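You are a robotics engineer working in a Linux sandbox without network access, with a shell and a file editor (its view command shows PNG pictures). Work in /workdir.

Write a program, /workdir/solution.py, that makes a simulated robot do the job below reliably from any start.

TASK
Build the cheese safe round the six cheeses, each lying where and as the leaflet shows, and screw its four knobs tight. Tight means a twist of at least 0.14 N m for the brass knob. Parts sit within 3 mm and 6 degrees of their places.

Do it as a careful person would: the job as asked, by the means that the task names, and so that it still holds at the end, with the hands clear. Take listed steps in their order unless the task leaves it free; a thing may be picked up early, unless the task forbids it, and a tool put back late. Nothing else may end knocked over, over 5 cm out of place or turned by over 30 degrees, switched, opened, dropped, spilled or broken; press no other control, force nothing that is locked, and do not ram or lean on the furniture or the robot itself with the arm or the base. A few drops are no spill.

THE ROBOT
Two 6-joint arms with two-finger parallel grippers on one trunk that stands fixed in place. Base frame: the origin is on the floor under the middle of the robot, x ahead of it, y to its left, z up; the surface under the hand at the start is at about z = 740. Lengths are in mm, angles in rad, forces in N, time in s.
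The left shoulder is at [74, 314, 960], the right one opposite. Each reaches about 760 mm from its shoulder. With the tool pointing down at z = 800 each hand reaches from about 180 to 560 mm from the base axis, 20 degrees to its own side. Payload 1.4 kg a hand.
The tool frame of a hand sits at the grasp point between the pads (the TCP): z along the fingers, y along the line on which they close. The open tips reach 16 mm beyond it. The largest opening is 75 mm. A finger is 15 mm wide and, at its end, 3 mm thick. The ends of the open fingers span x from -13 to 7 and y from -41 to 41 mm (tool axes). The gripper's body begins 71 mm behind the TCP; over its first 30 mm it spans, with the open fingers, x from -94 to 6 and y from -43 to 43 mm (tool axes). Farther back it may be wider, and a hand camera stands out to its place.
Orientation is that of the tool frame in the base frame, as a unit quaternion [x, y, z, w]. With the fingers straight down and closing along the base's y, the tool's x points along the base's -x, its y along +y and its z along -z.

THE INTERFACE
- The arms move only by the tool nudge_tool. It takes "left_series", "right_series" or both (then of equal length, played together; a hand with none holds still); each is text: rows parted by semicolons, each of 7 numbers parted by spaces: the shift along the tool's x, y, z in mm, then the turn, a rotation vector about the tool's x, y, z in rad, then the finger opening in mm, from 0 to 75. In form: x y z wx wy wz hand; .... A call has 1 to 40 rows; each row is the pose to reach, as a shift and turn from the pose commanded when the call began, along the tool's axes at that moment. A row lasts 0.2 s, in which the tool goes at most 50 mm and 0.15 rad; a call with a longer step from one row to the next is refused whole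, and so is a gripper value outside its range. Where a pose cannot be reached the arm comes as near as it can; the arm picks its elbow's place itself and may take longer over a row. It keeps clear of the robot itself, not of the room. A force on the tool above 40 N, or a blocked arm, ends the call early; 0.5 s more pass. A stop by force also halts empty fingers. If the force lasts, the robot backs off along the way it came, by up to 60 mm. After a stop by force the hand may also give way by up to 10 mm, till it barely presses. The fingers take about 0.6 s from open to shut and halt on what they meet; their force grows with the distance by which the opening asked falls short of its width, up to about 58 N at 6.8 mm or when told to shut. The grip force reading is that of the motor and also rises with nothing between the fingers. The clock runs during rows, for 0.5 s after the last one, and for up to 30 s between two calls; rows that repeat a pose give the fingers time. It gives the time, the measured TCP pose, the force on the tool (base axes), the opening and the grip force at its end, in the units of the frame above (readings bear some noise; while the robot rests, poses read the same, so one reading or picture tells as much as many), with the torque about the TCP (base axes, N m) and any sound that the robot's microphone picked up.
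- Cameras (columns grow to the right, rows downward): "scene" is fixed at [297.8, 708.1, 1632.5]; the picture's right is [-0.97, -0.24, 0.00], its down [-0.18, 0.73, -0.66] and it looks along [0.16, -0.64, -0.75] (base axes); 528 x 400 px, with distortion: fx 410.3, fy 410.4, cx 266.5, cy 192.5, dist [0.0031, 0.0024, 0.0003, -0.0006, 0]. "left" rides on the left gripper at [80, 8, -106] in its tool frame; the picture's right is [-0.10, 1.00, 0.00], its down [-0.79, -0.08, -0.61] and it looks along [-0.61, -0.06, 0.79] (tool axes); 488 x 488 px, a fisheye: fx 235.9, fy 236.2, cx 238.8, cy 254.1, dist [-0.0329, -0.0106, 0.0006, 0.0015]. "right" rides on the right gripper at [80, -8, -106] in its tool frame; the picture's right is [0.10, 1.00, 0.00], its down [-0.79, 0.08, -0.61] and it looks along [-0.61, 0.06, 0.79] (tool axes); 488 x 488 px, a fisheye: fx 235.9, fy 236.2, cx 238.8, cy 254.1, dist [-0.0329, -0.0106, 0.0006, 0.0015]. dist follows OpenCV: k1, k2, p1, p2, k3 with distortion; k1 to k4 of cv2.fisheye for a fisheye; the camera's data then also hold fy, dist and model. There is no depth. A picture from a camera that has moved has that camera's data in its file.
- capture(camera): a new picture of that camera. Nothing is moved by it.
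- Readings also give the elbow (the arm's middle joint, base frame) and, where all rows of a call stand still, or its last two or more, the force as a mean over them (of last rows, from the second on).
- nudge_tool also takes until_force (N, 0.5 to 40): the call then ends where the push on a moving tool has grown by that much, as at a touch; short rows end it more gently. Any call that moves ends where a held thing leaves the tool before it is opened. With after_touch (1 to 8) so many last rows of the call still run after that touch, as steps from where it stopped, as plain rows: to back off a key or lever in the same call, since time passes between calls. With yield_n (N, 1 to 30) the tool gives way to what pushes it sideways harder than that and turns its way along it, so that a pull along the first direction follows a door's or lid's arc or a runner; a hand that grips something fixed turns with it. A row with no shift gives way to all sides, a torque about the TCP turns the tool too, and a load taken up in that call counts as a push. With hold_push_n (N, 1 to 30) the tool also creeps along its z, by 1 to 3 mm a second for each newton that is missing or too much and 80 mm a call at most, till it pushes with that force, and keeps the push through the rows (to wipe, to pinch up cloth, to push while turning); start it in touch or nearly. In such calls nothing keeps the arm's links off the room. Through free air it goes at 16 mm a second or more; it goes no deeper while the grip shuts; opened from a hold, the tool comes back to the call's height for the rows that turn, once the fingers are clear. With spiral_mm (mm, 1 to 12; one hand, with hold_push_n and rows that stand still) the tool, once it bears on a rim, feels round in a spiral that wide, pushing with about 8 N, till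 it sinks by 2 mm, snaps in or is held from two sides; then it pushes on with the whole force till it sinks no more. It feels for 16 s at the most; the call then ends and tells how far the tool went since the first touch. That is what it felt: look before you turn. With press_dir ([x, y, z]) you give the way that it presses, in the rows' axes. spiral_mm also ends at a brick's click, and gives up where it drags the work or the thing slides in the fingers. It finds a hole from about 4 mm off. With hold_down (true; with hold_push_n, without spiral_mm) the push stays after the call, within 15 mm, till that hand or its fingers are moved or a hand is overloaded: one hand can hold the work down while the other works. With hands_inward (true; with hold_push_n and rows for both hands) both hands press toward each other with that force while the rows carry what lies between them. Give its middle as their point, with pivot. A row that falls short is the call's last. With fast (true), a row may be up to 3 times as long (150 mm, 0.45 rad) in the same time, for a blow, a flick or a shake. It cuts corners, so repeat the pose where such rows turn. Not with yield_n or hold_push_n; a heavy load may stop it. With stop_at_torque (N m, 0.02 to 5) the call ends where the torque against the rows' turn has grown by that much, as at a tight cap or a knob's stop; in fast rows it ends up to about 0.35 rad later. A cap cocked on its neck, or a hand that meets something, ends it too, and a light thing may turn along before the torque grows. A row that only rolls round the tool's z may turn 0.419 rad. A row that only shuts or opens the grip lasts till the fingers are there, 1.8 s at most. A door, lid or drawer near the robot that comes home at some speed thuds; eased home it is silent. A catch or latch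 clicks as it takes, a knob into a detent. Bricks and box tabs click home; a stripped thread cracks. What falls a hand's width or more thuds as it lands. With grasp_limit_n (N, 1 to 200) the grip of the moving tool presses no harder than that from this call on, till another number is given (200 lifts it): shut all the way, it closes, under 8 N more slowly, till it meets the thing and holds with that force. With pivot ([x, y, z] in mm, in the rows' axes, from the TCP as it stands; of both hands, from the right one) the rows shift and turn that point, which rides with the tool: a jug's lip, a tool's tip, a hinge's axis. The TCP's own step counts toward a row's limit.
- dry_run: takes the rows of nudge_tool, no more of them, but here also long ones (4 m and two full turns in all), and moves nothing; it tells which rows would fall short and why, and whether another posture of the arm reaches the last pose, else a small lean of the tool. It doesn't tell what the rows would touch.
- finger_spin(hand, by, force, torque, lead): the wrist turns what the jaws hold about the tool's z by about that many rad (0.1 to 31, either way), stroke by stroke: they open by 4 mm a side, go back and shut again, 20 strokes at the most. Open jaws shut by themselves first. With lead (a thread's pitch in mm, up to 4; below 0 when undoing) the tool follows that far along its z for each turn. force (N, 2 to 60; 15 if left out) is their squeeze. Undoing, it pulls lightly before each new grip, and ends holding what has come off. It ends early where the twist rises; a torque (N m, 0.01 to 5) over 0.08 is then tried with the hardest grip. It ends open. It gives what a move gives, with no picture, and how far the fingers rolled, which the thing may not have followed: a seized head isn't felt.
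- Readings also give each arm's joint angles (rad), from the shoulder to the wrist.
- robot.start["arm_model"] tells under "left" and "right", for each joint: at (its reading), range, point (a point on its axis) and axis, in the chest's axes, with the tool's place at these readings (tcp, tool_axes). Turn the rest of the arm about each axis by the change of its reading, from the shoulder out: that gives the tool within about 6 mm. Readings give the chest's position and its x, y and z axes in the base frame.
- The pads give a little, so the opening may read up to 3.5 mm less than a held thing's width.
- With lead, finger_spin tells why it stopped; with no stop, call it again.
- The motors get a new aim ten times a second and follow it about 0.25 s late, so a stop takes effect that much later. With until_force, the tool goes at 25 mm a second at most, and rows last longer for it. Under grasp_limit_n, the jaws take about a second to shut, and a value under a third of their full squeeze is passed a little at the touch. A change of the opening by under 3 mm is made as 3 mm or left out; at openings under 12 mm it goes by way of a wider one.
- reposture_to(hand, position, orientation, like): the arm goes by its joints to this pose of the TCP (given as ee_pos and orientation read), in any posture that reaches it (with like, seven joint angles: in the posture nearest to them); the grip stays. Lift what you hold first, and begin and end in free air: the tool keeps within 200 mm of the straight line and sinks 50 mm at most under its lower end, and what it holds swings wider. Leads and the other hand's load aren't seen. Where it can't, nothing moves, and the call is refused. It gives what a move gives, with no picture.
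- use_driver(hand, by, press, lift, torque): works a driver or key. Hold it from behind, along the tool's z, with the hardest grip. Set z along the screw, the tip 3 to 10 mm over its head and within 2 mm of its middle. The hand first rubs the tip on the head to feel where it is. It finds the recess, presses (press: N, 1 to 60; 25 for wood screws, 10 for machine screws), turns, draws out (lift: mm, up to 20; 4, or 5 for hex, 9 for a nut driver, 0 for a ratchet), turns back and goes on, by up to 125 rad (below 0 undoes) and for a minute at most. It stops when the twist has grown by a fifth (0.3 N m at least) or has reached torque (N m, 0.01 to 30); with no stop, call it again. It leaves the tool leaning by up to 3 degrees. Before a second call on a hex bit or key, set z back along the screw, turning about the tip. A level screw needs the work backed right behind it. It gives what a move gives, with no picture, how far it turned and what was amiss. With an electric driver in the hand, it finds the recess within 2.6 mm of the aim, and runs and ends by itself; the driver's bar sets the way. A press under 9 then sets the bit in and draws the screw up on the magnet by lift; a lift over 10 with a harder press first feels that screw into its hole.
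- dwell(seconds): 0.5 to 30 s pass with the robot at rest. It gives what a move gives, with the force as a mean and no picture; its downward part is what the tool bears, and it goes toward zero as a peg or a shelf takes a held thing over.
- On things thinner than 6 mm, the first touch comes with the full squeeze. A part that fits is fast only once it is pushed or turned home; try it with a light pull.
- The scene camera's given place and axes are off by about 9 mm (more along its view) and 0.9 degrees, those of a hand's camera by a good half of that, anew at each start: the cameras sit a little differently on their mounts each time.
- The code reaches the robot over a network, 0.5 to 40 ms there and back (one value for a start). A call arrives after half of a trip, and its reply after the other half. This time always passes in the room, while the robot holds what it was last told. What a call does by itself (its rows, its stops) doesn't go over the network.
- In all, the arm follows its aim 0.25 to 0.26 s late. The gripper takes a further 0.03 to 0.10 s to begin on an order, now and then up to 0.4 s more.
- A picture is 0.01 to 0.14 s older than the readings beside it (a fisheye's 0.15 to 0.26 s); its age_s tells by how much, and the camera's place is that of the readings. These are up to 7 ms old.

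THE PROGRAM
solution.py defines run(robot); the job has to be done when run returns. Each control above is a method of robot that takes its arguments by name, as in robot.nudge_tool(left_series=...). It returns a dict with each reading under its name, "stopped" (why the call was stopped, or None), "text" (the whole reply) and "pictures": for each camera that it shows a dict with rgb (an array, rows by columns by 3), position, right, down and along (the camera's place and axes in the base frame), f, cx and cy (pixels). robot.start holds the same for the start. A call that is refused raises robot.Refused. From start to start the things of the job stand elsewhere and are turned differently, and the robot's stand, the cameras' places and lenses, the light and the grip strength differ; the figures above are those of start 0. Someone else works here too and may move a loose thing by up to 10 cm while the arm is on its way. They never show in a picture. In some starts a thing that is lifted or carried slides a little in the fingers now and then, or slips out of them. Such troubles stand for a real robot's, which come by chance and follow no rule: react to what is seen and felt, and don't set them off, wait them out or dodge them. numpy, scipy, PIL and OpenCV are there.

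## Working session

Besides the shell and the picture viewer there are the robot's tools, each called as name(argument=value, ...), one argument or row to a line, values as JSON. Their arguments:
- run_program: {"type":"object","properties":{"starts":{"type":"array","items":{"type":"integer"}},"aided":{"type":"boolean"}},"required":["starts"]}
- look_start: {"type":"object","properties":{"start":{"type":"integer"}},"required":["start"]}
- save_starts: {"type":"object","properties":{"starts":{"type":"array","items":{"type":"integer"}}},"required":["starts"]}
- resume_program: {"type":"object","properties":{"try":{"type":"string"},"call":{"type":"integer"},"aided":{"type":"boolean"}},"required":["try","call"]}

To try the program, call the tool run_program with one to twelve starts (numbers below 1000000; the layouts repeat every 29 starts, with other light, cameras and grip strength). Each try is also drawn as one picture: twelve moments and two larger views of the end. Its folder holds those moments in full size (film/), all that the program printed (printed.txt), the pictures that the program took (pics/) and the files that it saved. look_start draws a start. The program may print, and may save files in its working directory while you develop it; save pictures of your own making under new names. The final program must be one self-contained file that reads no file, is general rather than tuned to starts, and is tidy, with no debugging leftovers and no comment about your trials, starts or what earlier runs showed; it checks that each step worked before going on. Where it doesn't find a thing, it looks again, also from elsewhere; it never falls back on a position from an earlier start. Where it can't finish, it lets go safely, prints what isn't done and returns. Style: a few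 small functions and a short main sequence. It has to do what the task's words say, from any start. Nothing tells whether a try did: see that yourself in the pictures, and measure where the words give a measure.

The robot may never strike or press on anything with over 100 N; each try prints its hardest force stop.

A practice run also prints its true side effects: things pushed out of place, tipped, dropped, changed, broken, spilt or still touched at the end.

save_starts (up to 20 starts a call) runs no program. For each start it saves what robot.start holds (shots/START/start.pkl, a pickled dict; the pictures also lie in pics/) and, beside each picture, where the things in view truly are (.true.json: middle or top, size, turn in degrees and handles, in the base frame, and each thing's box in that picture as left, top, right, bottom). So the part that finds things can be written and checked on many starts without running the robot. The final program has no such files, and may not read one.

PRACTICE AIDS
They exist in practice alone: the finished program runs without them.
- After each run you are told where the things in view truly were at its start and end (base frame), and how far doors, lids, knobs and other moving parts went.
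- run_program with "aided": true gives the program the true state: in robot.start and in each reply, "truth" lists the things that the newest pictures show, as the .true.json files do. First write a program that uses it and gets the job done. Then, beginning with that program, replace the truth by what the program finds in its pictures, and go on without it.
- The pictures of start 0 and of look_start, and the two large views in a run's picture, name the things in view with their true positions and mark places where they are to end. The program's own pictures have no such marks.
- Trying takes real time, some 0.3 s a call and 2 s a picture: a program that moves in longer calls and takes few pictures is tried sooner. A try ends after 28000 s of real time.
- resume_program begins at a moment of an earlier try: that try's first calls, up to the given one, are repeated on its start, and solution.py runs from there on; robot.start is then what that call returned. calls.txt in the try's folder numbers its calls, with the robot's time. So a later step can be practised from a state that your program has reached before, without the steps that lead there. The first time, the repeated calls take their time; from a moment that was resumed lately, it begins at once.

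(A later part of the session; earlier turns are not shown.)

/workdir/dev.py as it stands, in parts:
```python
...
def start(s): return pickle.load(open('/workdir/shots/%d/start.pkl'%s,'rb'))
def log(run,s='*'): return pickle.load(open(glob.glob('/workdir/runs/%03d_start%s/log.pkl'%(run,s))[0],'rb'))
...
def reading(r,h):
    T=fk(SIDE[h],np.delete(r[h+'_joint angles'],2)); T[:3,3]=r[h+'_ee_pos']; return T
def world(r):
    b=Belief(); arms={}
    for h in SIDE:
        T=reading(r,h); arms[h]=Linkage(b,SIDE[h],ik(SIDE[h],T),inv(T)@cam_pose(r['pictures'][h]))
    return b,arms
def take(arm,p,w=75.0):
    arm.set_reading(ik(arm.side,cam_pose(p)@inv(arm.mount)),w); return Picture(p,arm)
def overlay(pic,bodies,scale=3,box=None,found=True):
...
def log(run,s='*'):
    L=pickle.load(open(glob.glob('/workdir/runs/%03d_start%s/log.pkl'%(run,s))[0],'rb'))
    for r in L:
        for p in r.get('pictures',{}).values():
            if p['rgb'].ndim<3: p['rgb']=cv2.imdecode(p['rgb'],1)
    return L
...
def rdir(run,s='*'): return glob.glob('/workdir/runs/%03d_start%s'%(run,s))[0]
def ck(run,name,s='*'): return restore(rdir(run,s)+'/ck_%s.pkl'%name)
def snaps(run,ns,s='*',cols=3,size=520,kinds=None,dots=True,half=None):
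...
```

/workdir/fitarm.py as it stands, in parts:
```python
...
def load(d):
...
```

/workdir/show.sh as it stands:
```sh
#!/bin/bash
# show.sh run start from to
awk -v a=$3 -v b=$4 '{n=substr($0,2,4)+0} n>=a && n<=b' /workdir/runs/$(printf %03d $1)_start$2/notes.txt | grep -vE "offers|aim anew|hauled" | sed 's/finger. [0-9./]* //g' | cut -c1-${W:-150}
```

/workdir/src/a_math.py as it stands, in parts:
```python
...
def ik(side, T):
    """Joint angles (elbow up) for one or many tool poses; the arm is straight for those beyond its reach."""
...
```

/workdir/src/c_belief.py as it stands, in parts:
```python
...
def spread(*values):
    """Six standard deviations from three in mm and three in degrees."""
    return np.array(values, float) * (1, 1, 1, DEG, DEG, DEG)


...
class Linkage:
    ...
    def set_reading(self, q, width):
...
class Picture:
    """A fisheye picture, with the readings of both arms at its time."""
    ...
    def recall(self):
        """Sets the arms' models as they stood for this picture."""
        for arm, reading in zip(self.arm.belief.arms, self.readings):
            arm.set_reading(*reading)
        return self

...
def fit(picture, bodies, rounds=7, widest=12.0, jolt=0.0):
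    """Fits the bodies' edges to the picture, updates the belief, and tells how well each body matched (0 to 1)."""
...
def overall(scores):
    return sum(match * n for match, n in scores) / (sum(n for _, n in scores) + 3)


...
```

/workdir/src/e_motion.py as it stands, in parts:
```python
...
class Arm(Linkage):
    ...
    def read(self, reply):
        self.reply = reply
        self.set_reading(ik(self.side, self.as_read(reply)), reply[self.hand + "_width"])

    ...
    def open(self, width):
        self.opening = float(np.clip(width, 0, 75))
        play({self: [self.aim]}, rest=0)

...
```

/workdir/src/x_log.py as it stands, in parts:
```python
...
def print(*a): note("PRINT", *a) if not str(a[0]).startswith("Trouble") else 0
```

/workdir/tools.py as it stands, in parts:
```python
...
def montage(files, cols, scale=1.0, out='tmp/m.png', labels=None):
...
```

```bash
cd /workdir && W=160 ./show.sh 48 17 125 160; echo; grep -n "heart" runs/048_start20/notes.txt | grep -v "see" | head -8 | cut -c1-170; a=$(grep "CHECKPOINT heart" runs/048_start20/notes.txt | head -1 | cut -c2-5); W=150 ./show.sh 48 20 $a $((a+32))
```

```text
[ 127   277]   see right 0.82: pyramid 0.85/94  
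[ 127   277]   left at [ 0.2 -0.1 -0.   0.  -0.  -0.2]
[ 127   277] CHECKPOINT cleared
[ 130   286]   see left 0.90: base 0.91/183  
[ 130   286]   moved [ 1.1 -1.2  0.3  0.3 -0.2 -0. ]
[ 132   288]   see left 0.89: base 0.91/167  
[ 137   294]   in socket [ 0.05  0.06 -4.86] [-0. -0. -0.] [-0.02 -0.96 -8.64]
[ 137   294] TROUBLE a finger missed its hole in the base
[ 138   296] site [532.4 -30.2 740.3   0.6   0.1  87.9] 146.33 -> [330.  14. 740.   0.   0.  90.] 34.98 645
[ 138   296] PULL 5 (np.int64(80), np.int64(28)) 4.83
[ 138   296] CHECKPOINT cleared
[ 141   326]   see left 0.86: base 0.87/307  
[ 141   326]   moved [-1.3  4.3 -0.  -0.4  0.2  0.1]
[ 143   328]   see left 0.87: base 0.88/303  
[ 148   334]   in socket [ 0.36 -0.11 -7.07] [-0. -0. -0.] [-0.48 -1.2  -8.98]
[ 148   334] TROUBLE a finger missed its hole in the base
[ 149   336] site [527.9 -31.9 740.3   0.   -0.   88. ] 133.27 -> [330.  14. 740.   0.   0.  90.] 34.93 645
[ 149   336] PULL 5 (np.int64(60), np.int64(28)) 5.36
[ 149   336] CHECKPOINT cleared
[ 152   372]   see left 0.90: base 0.91/187  
[ 152   372]   moved [ 0.4 -3.5  0.1  0.4 -0.2 -0.4]
[ 154   374]   see left 0.89: base 0.90/168  
[ 159   381]   in socket [-0.06 -0.7  -4.69] [-0.01  0.   -0.  ] [-0.52 -0.78 -8.7 ]
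[ 159   381] TROUBLE a finger missed its hole in the base
[ 160   383] site [531.9 -30.5 740.5   0.6   0.2  87.8] 150.95 -> [330.  14. 740.   0.   0.  90.] 34.98 645
[ 160   383] PULL 5 (np.int64(80), np.int64(28)) 8.76
[ 160   383] CHECKPOINT cleared

7:[  27    49]   offers [('heart', np.float64(0.69), array([ 330., -302.,  740.]), 0, -50), ('heart', np.float64(0.42), array([ 333., -294.,  740.]), 0, 177), ('heart', n
183:[ 283   512] CHECKPOINT heart283
184:[ 283   512] PICK heart 9.16 right tilt 0.05 w 63.33 [ 330.2 -301.4] 0.08 -> [ 437.9 -113.4  820.2   -0.    -0.    89.1] 0.26 0.04
239:[ 351   631]   inspected heart [-54.3  -0.9 -12. ] 7.29 0.64
242:[ 351   631] CHECKPOINT heart351
243:[ 351   631] TROUBLE the heart is out of reach
249:[ 355   643] CHECKPOINT heart355
250:[ 355   643] TROUBLE the heart is out of reach
[ 283   512]   see right 0.73: base 0.86/195 pyramid 0.08/10 white 0.30/23 yellow 0.26/16  
[ 283   512]   see right 0.78: shelf 0.79/503  
[ 283   512]   inspected shelf [   0.4    0.7 -179.9] 0.85 0.78
[ 283   512] CHECKPOINT heart283
[ 283   512] PICK heart 9.16 right tilt 0.05 w 63.33 [ 330.2 -301.4] 0.08 -> [ 437.9 -113.4  820.2   -0.    -0.    89.1] 0.26 0.04
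[ 285   517]   see right 0.64: heart 0.67/64  
[ 285   517]   moved [ 0.6  1.5  0.  -0.   0.  -0.7]
[ 286   519]   at grasp [ 0.6 -0.1  0.2  0.  -0.1  0.2] lag [ 0.38  0.59 -0.1 ]
[ 287   522]   grip 46.9 6.5 [0.37 0.4  0.41]
[ 290   525]   see right 0.29: heart 0.39/53 WIDE9 0.24 
[ 290   525]   in hand [0. 0. 0. 0. 0. 0.] lag [0.17 0.67 1.14] 46.9 6.7
[ 292   532]   see right 0.44: heart 0.46/70  
[ 292   532]   see right 0.74: base 0.82/149 shelf 0.79/391 pyramid 0.53/61 white 0.41/22 yellow 0.45/45  
[ 295   536]   see right 0.44: heart 0.47/61  
[ 295   536]   see right 0.74: base 0.82/146 shelf 0.77/357 pyramid 0.59/32 white 0.47/26 yellow 0.53/46  
[ 298   541]   over [-0.1  0.1  2.5  0.   0.3  0. ]
[ 299   542]   down [ 0.1 -0.1 -0.1 -0.1  0.3  0. ] lag [ 0.41  0.78 -0.8 ] tool [   0.1    5.6   20.3 -118.5 -133.6   -0.1]
[ 302   544]   see right 0.66: heart 0.69/61 base 0.81/153 shelf 0.77/385 pyramid 0.48/39 white 0.43/24 yellow 0.42/44  
[ 302   544]   left at [ -2.3  -1.    0.1  -0.   -0.  -12. ]
[ 302   544] CHECKPOINT log302
[ 302   544] PICK log 3.6 left tilt 29.88 w 32 [532.4 374.6] 0.12 -> [438.6 -61.4 820.2  -0.   -0.   89.1] 0.26 30.04
[ 305   553]   see left 0.72: log 0.75/82  
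[ 305   553]   moved [-0.8 -1.3 -0.1 -0.2  0.  -0.1]
[ 307   556]   at grasp [ 0.2  0.   0.2 -0.2  0.1 -0.1] lag [ 0.03 -0.66 -0.75]
[ 308   559]   grip 31.2 6.8 [ 0.42 -0.37 -0.35]
[ 311   562]   see left 0.58: log 0.60/81  
[ 311   562]   in hand [-2.24 -0.31 -0.31  0.44 -0.39 -0.79] lag [0.51 0.47 1.94] 31.2 6.6
[ 313   568]   see left 0.55: log 0.57/79  
[ 313   568]   see left 0.74: base 0.85/162 shelf 0.78/408 pyramid 0.10/10 white 0.34/22 yellow 0.32/18 heart 0.62/73  
```

```bash
cd /workdir && export OMP_NUM_THREADS=1; grep -v "offers" runs/048_start17/notes.txt | sed -n 1,42p | cut -c1-150; python - <<'E'
import sys; sys.path.insert(0,'/workdir')
from dev import *
print(sorted(os.listdir(rdir(48,17)+'/snaps'))[:12])
snaps(48,[29,46,132],s=17,kinds=['finger+','finger-'],size=600)
E
```

```text
[  27    51] MISSING []
[  27    51] CHECKPOINT survey
[  27    51] site [530.9 -32.3 740.1   0.1   0.1  87.9] 138.69 -> [330.  32. 740.   0.   0.  90.] 34.88 664
[  27    51] PICK yellow 4.97 left tilt 19.97 w 46.0 [263.1  51.2] 0.04 -> [510. 479. 740.   0.   0. 120.] 0.26 20.0
[  29    88]   see left 0.68: yellow 0.79/65 finger+ 0.85/64 finger- 0.48/64 WIDE3 0.41 
[  29    88]   moved [-4.3 -3.1  0.1 -0.2  0.  -0.2]
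[  33    94]   at grasp [-0.2 -1.2  1.2  0.2 -0.   0. ] lag [-3.66 -0.09 -3.61]
[  34    99]   grip 53.5 4.2 [-3.66  0.02 -3.52]
[  34    99] TROUBLE the yellow is not where it should be
[  40   111] CHECKPOINT look40
[  40   111] SEARCH yellow [259.  48. 740.]  [264.8  46.9 740.1  -0.   -0.    0.4] 0.02
[  46   131] CHECKPOINT look46
[  46   131] SEARCH yellow [265.  47. 753.] close [263.   49.2 741.5  -0.3  -0.2   0. ] 0.35
[  46   131] PICK yellow 5.06 left tilt 20.0 w 46.0 [263.   49.2] 0.0 -> [510. 479. 740.   0.   0.  90.] 0.26 20.0
[  48   139]   see left 0.79: yellow 0.83/64 finger+ 0.81/64 finger- 0.57/64  
[  48   139]   moved [-1.3 -1.   0.1 -0.1 -0.  -0.7]
[  52   144]   at grasp [ 0.3  0.1  0.8  0.2  0.2 -0.1] lag [-1.46  0.17 -3.24]
[  53   150]   grip 49.3 4.0 [-0.88 -0.03 -3.33]
[  56   153]   see left 0.69: yellow 0.73/65 finger+ 0.78/54 finger- 0.60/55  
[  56   153]   in hand [ 1.07  0.37  0.47 -0.26 -0.8  -0.19] lag [ 0.97 -0.73  2.09] 44.9 2.5
[  58   159]   see left 0.66: yellow 0.69/65 finger+ 0.84/54 finger- 0.62/55  
[  63   166]   over [-0.4  0.1  2.7 -0.   0.   0.1]
[  64   167]   down [-0.5 -0.5  0.5  0.   0.1  0.1] lag [ 0.13  0.11 -3.73] tool [  0.1   2.8  24.2 132.9 101.5 -22.8]
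[  67   170]   see left 0.78: yellow 0.82/65 finger+ 0.89/64 finger- 0.57/64  
[  67   170]   left at [ 0.2  0.6  0.1 -0.1  0.   0.2]
[  67   170] PICK heart 4.91 right tilt 9.92 w 50.0 [320.7 -61.7] 0.13 -> [ 363. -487.  740.    0.    0.   90.] 0.26 10.0
[  70   182]   see right 0.73: heart 0.76/64 finger+ 0.89/64 finger- 0.88/64  
[  70   182]   moved [ 0.3 -1.5  0.2  0.  -0.  -0. ]
[  72   184]   at grasp [-0.3  0.   0.4 -0.   0.   0.1] lag [-0.16  0.71 -0.63]
[  73   187]   grip 48.7 6.9 [-0.07  0.31  0.58]
[  76   190]   see right 0.66: heart 0.69/64 finger+ 0.88/52 finger- 0.87/55  
[  76   190]   in hand [-1.13  0.24 -0.29  0.34 -0.1   0.13] lag [ 0.01 -0.22  0.9 ] 48.9 7.2
[  78   195]   see right 0.72: heart 0.76/64 finger+ 0.90/52 finger- 0.90/55  
[  81   199]   over [ 0.3 -0.   2.7  0.  -0.1 -0.2]
[  82   201]   down [ 0.4 -0.4 -0.2 -0.1 -0.  -0.4] lag [ 0.31 -0.74 -1.08] tool [  0.1  10.2  20.1 122.2 122.2 -10.1]
[  85   203]   see right 0.84: heart 0.88/64 finger+ 0.88/64 finger- 0.91/64  
[  85   203]   left at [-0.5  0.3  0.   0.   0.   0. ]
[  85   203] PICK square 5.81 left tilt 30.06 w 46.0 [405.1 159.1] 0.1 -> [510. 584. 740.   0.   0.  90.] 0.26 30.0
[  88   212]   see left 0.69: square 0.72/87 finger+ 0.81/64 finger- 0.54/64  
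[  88   212]   moved [ 0.8 -1.5 -0.1 -0.1 -0.  -0.1]
[  92   218]   at grasp [-0.5  0.3  0.9 -0.1 -0.2 -0.2] lag [ 2.14 -1.42 -3.07]
[  93   224]   grip 49.6 4.4 [ 1.85 -1.12 -2.94]
['0029.pkl', '0040.pkl', '0046.pkl', '0048.pkl', '0056.pkl', '0058.pkl', '0067.pkl', '0070.pkl', '0076.pkl', '0078.pkl', '0085.pkl', '0088.pkl']
```

View /workdir/tmp/m.png

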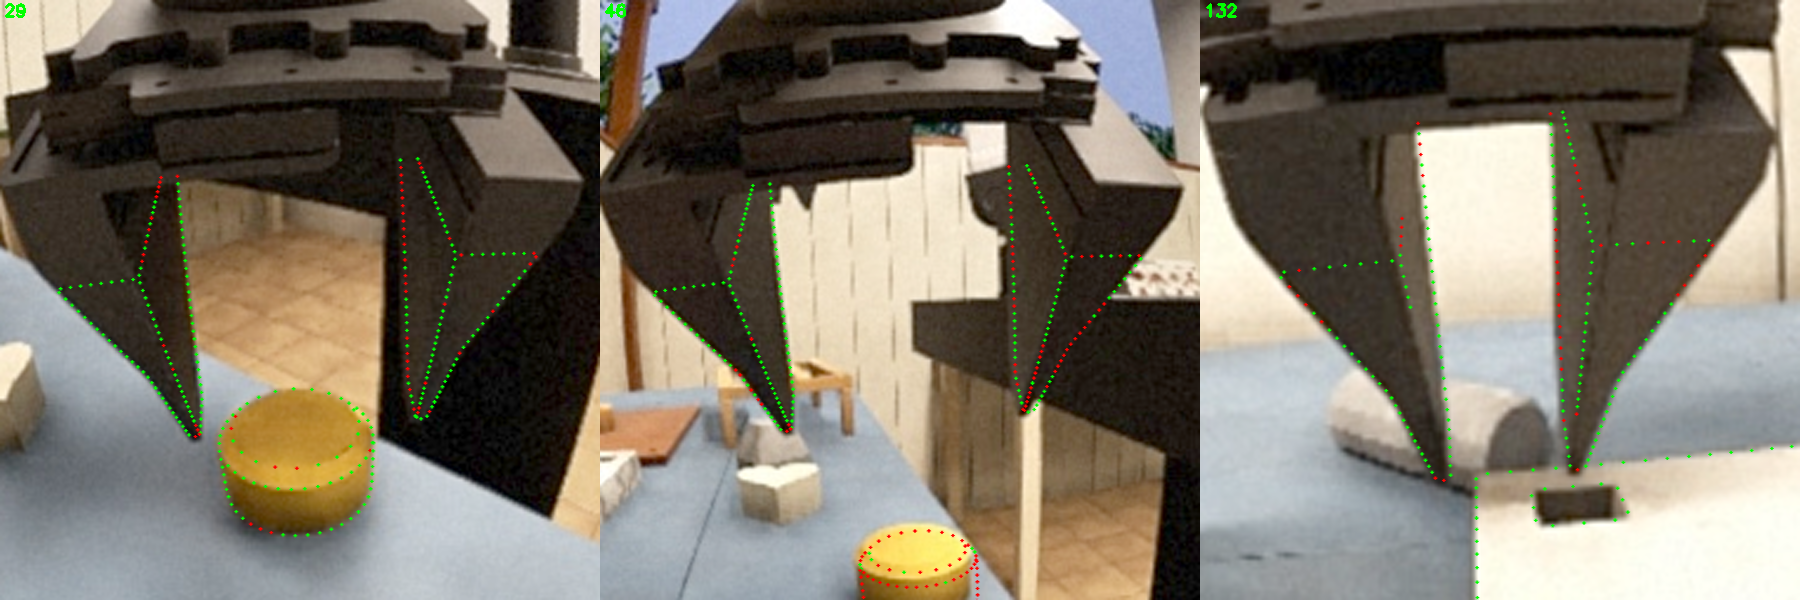

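```bash
cd /workdir && export OMP_NUM_THREADS=1; sed -n 96,149p src/c_belief.py; cat > tmp/fing.py <<'E'
import sys,re; sys.path.insert(0,'/workdir')
from dev import *
for run in map(int,sys.argv[1].split(',')):
  for d in sorted(glob.glob('/workdir/runs/%03d_start*'%run)):
    s=int(d.split('start')[-1]); job=ck(run,'survey',s); txt=open(d+'/notes.txt').read(); out=[]
    for a in job.arms:
        m=np.array(re.findall(r'see %s .*finger\+ ([\d.]+)/\d+ finger- ([\d.]+)'%a.hand,txt),float)
        out+=[np.median(m,0) if len(m) else None,(job.belief.mean[a.camera.index]/spread(1,1,1,1,1,1)).round(1)]
    print(run,s,*out)
E
python tmp/fing.py 44,48
```

```text
    return turns / np.maximum(np.abs(turns).max(-1, keepdims=True) / limit, 1)


class Linkage:
    """An arm whose true joint angles differ from the readings.

    They do so by offsets, by sag, by slack that comes and goes, and by a trim: turns of the joints, capped in size,
    that shift the tool so that the readings are about true where the hand points down ahead of the shoulder.
    """

    OFFSET = np.array([0.35, 0.35, 0.4, 3.8, 1.6, 3.5]) * DEG
    SAG = np.array([0.0, 0.05, 0.04, 0.3, 0.45, 0.3]) * DEG
    SLACK = np.array([0.13, 0.08, 0.1, 0.2, 0.2, 0.3]) * DEG

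    def __init__(self, belief, side, q, mount):
        self.belief, self.side, self.q, self.mount, self.tints = belief, side, q, mount, []
        self.offset, self.sag, self.slack, self.trim = (
            belief.add(sigma) for sigma in (self.OFFSET, 0.7 * self.SAG, self.SLACK, (3, 2.5, 3)))
        self.foot, self.camera = Frame(belief), Frame(belief).put(self, mount, spread(4, 4, 5, 0.4, 0.4, 0.4))
        self.parts = [Frame(belief, kind).put(self, np.eye(4), np.zeros(6)) for kind in ("finger+", "finger-", "palm")]
        self.foot.put(None, np.eye(4), spread(1.5, 1.5, 1.5, 0.25, 0.35, 0), pose((60, 300 * side, 920)))
        belief.mean[self.foot.index] = spread(0, 0, 0, 0, -0.85, 0)
        tie = np.eye(len(belief.mean))
        tie[self.trim, self.offset] = -motions(*chain(side, ik(side, pose((400, 300 * side, 800), DOWN))))[:3]
        belief.cov = tie @ belief.cov @ tie.T
        self.set_reading(q, 75.0)
        belief.arms.append(self)

    def set_reading(self, q, width):
        b, keep = self.belief, np.exp(-np.abs(q - self.q).sum() / 0.6)
        b.mean[self.slack] *= keep
        b.cov[self.slack] *= keep
        b.cov[:, self.slack] *= keep
        b.cov[self.slack, self.slack] += np.diag(self.SLACK ** 2 * (1 - keep ** 2))
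        self.q, self.width, self.cache = q, width, (None, None)
        for finger, sign in zip(self.parts, (1, -1)):
            finger.pivot = pose(sign * width / 2 * EY)

    def error(self, q):
        """How far the joints truly lie from these readings, and how that grows with the sag and with the trim."""
        x, links = self.belief.mean, chain(self.side, q)
        load = gravity(*links)
        trims = capped((x[self.trim] + np.eye(4, 3)) @ np.linalg.inv(motions(*links) + 1e-9 * np.eye(6))[:, :3].T)
        return x[self.offset] + x[self.slack] + (self.SAG + x[self.sag]) * load + trims[3], load, trims[:3] - trims[3]

    def links_at(self, q):
        """The true joint points, joint axes and tool pose for some readings."""
        F, (points, axes, T) = self.foot.pose(), chain(self.side, q + self.error(q)[0])
        return apply(F, points), axes @ F[:3, :3].T, F @ T

    def links(self):
        if self.cache[0] != self.belief.mean.tobytes():
            self.cache = self.belief.mean.tobytes(), self.links_at(self.q)
        return self.cache[1]
44 1 [0.74 0.84] [ 5.2  0.4 -6.9  0.8  0.8  0.1] [0.82 0.83] [ 4.1 -2.4  4.3 -0.2  0.1 -0.2]
44 10 [0.82 0.81] [ -4.8 -11.1  -2.6   0.3   0.4  -0.1] [0.82 0.83] [-0.  -1.6  4.5  0.8  0.8  0.1]
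44 11 [0.81 0.84] [-3.4  1.8  9.2 -0.1  0.2  0.2] [0.83 0.84] [-5.2  2.7  2.7  0.2  0.6  0.1]
44 14 None [-1.9  1.2  0.1  0.1  0.7 -0.3] None [ 3.3 -4.2  6.1 -0.   1.   0.2]
44 2 [0.8  0.85] [-2.5 -2.2  0.8 -0.  -0.6 -0.1] [0.86 0.84] [ -0.5   5.5 -11.7   0.1   0.5  -0.6]
44 21 [0.82 0.86] [-1.5  3.8 -5.4  0.3  1.1 -0.2] [0.78 0.84] [ 4.7 -7.6  4.   0.8  0.7 -0. ]
44 3 [0.83 0.85] [-2.5  0.2 -4.8  0.1  0.4 -0.5] [0.84 0.86] [-1.6 -0.7  0.4 -0.   0.5 -0.3]
44 4 [0.79 0.85] [-0.5 -1.  -2.1  0.  -0.4 -0.2] [0.84 0.86] [ 5.3  0.9 11.6  0.1  0.1 -0.2]
44 6 [0.84 0.87] [-4.4 -2.2  5.3  0.5 -0.1  0.1] [0.82 0.79] [-1.3 -3.2 -4.9  0.5  0.6 -0.1]
44 7 [0.72 0.84] [ 9.   0.2 -3.8 -0.3  0.7 -0.3] [0.8  0.79] [-5.1  0.6 -4.4  0.1  0.4 -0.1]
44 8 None [-2.5  1.9  7.5  0.1  0.7 -0. ] [0.68 0.78] [-0.1 -1.1  8.2  0.6  0.5 -0.2]
44 9 [0.75 0.89] [ 5.   6.  -8.2  0.1  0.8  0.2] [0.82 0.81] [-3.8 -2.7  7.4 -0.3  0.1  0.5]
48 12 [0.79 0.82] [ 1.1 -1.3  2.5  0.3  0.5  0.1] [0.8  0.77] [-6.2 -2.8 -4.3  0.  -0.1 -0.1]
48 13 [0.79 0.83] [-1.2  4.4 -2.5  0.   0.8  0.4] [0.81 0.82] [ 2.  -2.7 -1.1 -0.6  0.2  0.1]
48 14 [0.84 0.83] [-1.7  1.2  0.1  0.1  0.7 -0.3] [0.86 0.85] [ 3.3 -4.4  6.2 -0.1  1.   0.2]
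48 15 [0.78 0.8 ] [ 0.5 -9.6 -3.   0.2  0.7 -0.3] [0.86 0.86] [-0.9 -0.6  4.5 -0.4  0.6 -0.2]
48 16 [0.82 0.86] [ 2.4  1.9  4.5 -0.   0.5  0.5] [0.86 0.86] [ 3.8  0.6  4.1  0.6  0.5 -0. ]
48 17 [0.81 0.64] [-8.2 -3.6 -8.8  0.5  1.3 -0. ] [0.89 0.89] [-4.2  0.7  1.1 -0.1  0.2 -0.5]
48 18 [0.84 0.85] [-1.7 -0.3  4.6  0.1  0.3  0.4] [0.83 0.81] [-4.  -3.1  8.5 -0.5  0.8 -0.2]
48 19 [0.84 0.87] [-4.8 -2.7  4.8  0.3  0.9  0.2] [0.85 0.85] [ 1.8 -1.8  8.5  0.2  0.7 -0.4]
48 20 [0.77 0.8 ] [ 1.4 -5.8 -1.8  0.1  0.4  0.1] [0.79 0.88] [-3.8 -0.4 -1.8  0.3  0.4  0. ]
48 22 [0.84 0.85] [-2.8  3.5  6.   0.2  0.1  0.3] [0.8  0.81] [-0.6 -4.7  1.3 -0.1  0.4 -0.1]
48 24 [0.81 0.84] [-0.8 -0.1 11.2 -0.   0.5 -0.3] [0.82 0.81] [ 2.7  5.   1.8  0.5 -0.1  0.6]
48 5 [0.8  0.82] [ 0.8  2.5  0.4  0.1  0.7 -0.2] [0.86 0.86] [ 1.3 -1.7  3.7  0.3 -0.1 -0.2]
```

```bash
cd /workdir && export OMP_NUM_THREADS=1; cat > tmp/cal.py <<'E'
import sys,re; sys.path.insert(0,'/workdir')
from dev import *
U=spread(1,1,1,1,1,1)
r=start(17); b,arms=world(r); a=arms['left']; pic=take(a,r['pictures']['left']); rng=np.random.default_rng(0)
mean,cov=b.mean,b.cov; out=[]; t0=time.time()
for n in range(40):
    b.mean,b.cov=mean,cov
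    jolt=rng.multivariate_normal(0*mean,cov,check_valid='ignore') if n else 0.
    sc=fit(pic,a.parts,12,8 if n else 12,jolt); out.append((overall(sc.values()),n,b.mean[a.camera.index]/U))
print(time.time()-t0)
for o in sorted(out,key=lambda o:-o[0])[:14]: print(round(o[0],2),*o[1:])
E
python tmp/cal.py
```

```text
1.5155649185180664
0.53 35 [ 2.19 -5.45 17.8   0.85  0.44  0.82]
0.52 23 [ 2.81 -4.73 19.14  1.21  0.26  0.3 ]
0.52 14 [ 2.92 -4.67 19.12  1.23  0.22  0.28]
0.52 6 [ 4.17 -3.19 20.98  1.75 -0.12 -0.51]
0.51 38 [ 2.24 -4.9  18.82  1.14  0.49  0.32]
0.51 15 [ 2.99 -4.66 19.15  1.22  0.2   0.27]
0.51 36 [-0.43 -4.16  6.36  0.61  0.19  0.43]
0.51 1 [ 2.29 -4.81 18.3   1.18  0.44  0.55]
0.5 29 [ 4.15 -4.24 20.14  1.28 -0.17  0.22]
0.28 0 [ 3.    1.32  0.67  0.64 -1.34  0.11]
0.28 2 [ 3.    1.32  0.67  0.64 -1.34  0.11]
0.28 3 [ 3.    1.32  0.67  0.64 -1.34  0.11]
0.28 4 [ 3.    1.32  0.67  0.64 -1.34  0.11]
0.28 5 [ 3.    1.32  0.67  0.64 -1.34  0.11]
```

```bash
cd /workdir && export OMP_NUM_THREADS=1; cat > tmp/cal.py <<'E'
import sys,re; sys.path.insert(0,'/workdir')
from dev import *
U=spread(1,1,1,1,1,1)
r=start(17); b,arms=world(r); a=arms['left']; p0=r['pictures']['left']; rng=np.random.default_rng(0)
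L={x['n']:x for x in log(48,17)}
def snap_pic(n):
    j,rows=pickle.load(open(rdir(48,17)+'/snaps/%04d.pkl'%n,'rb')); k=n
    while 'left_width' not in L[k]: k-=1
    a.set_reading(ik(1,reading(L[k],'left')),L[k]['left_width']); return Picture(dict(p0,rgb=cv2.imdecode(j,1)[...,::-1].copy()),a)
pics=[snap_pic(n) for n in (67,88,132,130)]+[take(a,p0)]
mean,cov=b.mean,b.cov; out=[]; t0=time.time()
for n in range(40):
    b.mean,b.cov=mean.copy(),cov.copy()
    jolt=rng.multivariate_normal(0*mean,cov,check_valid='ignore') if n else 0.
    sc=[overall(fit(p.recall(),a.parts,12,4 if n else 12,jolt*(k==0)).values()) for k,p in enumerate(pics)]; out.append((np.mean(sc),n,np.round(sc,2),b.mean[a.camera.index]/U,b.mean))
for o in sorted(out,key=lambda o:-o[0])[:10]: print(round(o[0],2),*o[1:4])
b.mean=max(out,key=lambda o:o[0])[4]
montage([overlay(p.recall(),a.parts,2,(100,150,400,450)) for p in (pics[0],pics[2],pics[4])],3)
E
python tmp/cal.py
```

```text
0.4 9 [0.56 0.41 0.28 0.31 0.45] [-2.55 -2.23  2.26  1.3   0.27  0.2 ]
0.4 22 [0.56 0.41 0.29 0.3  0.45] [-2.63 -2.38  2.45  1.22  0.32  0.17]
0.4 19 [0.55 0.41 0.28 0.3  0.45] [-2.86 -2.41  2.51  1.21  0.42  0.09]
0.38 28 [0.55 0.42 0.27 0.3  0.37] [-3.43 -3.65  5.75  0.76  0.96  0.28]
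0.38 7 [0.55 0.42 0.27 0.3  0.36] [-3.24 -3.83  5.71  0.67  0.88  0.35]
0.38 10 [0.54 0.41 0.27 0.28 0.38] [-3.53 -3.46  5.3   0.9   0.94  0.31]
0.35 31 [0.55 0.39 0.26 0.26 0.29] [-0.62 -2.51  8.16  1.27 -0.04 -0.21]
0.34 32 [0.55 0.37 0.25 0.24 0.3 ] [-1.69 -4.12 10.73  0.88  0.75  0.46]
0.34 4 [0.53 0.36 0.25 0.25 0.3 ] [-1.92 -3.58  9.63  1.15  0.63  0.12]
0.34 21 [0.54 0.37 0.25 0.24 0.29] [-1.2  -4.05 10.79  0.87  0.53  0.46]
```

View /workdir/tmp/m.png

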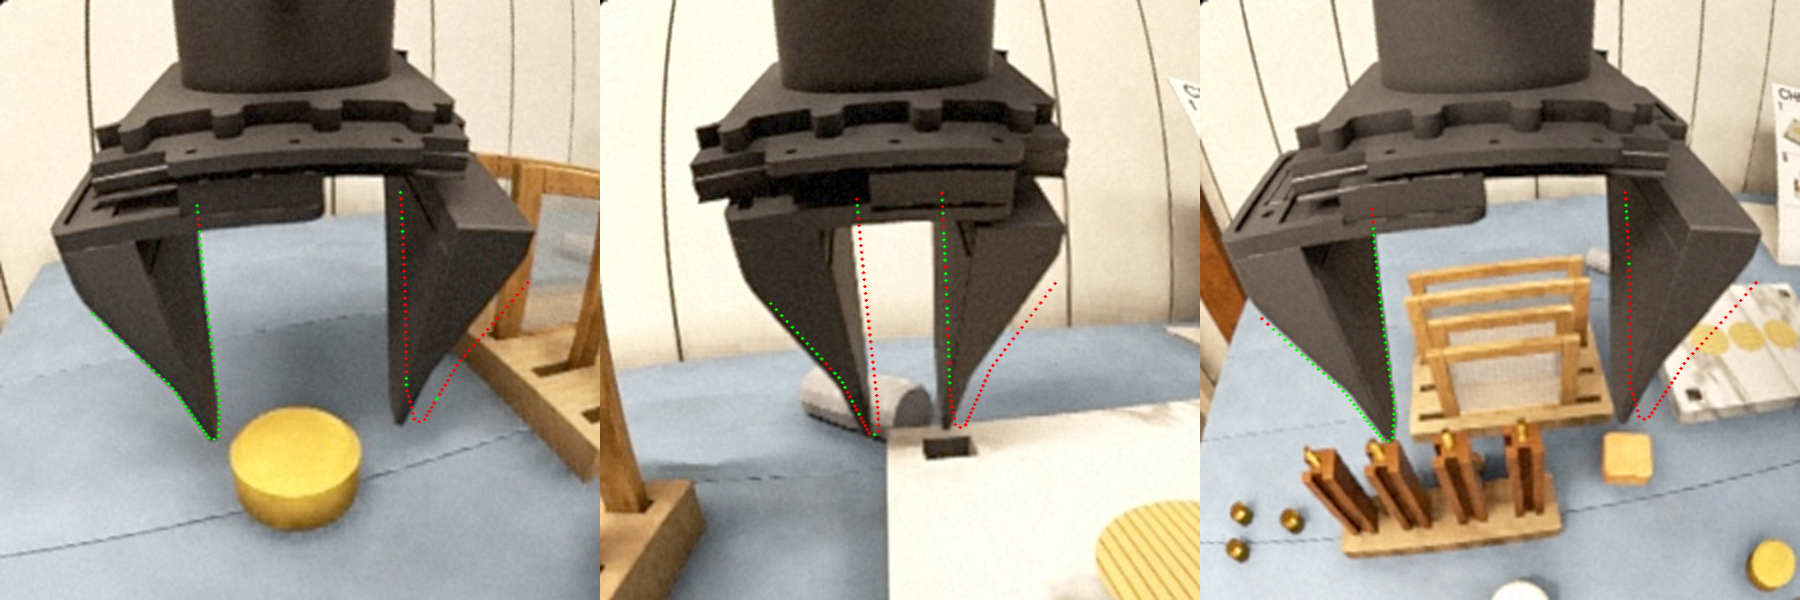

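```bash
cd /workdir; wc -l src/*.py; ls runs 2>/dev/null | tail -15; ls; nproc
```

```text
   154 src/a_math.py
   198 src/b_shapes.py
   354 src/c_belief.py
   254 src/d_find.py
   157 src/e_motion.py
   226 src/f_plan.py
   539 src/g_job.py
   577 src/h_main.py
    17 src/x2.py
    32 src/x3.py
    13 src/x4.py
    71 src/x_log.py
  2592 total
046_start14
047_start14
047_start21
048_start12
048_start13
048_start14
048_start15
048_start16
048_start17
048_start18
048_start19
048_start20
048_start22
048_start24
048_start5
ba.py
bias.py
boot.py
build.sh
det.py
dev.py
dev0.py
dims.py
ed.py
ev.py
fake.py
fake2.py
fit2.py
fit3.py
fit4.py
fit5.py
fitarm.py
go.sh
insp.py
kin.py
lay.py
mon.sh
moved.py
ms.py
old
pics
rep.sh
rp.py
runs
shots
show.sh
solution.py
src
start0
study.py
study2.py
sv.py
sv2.py
tmp
tools.py
z.py
2
```

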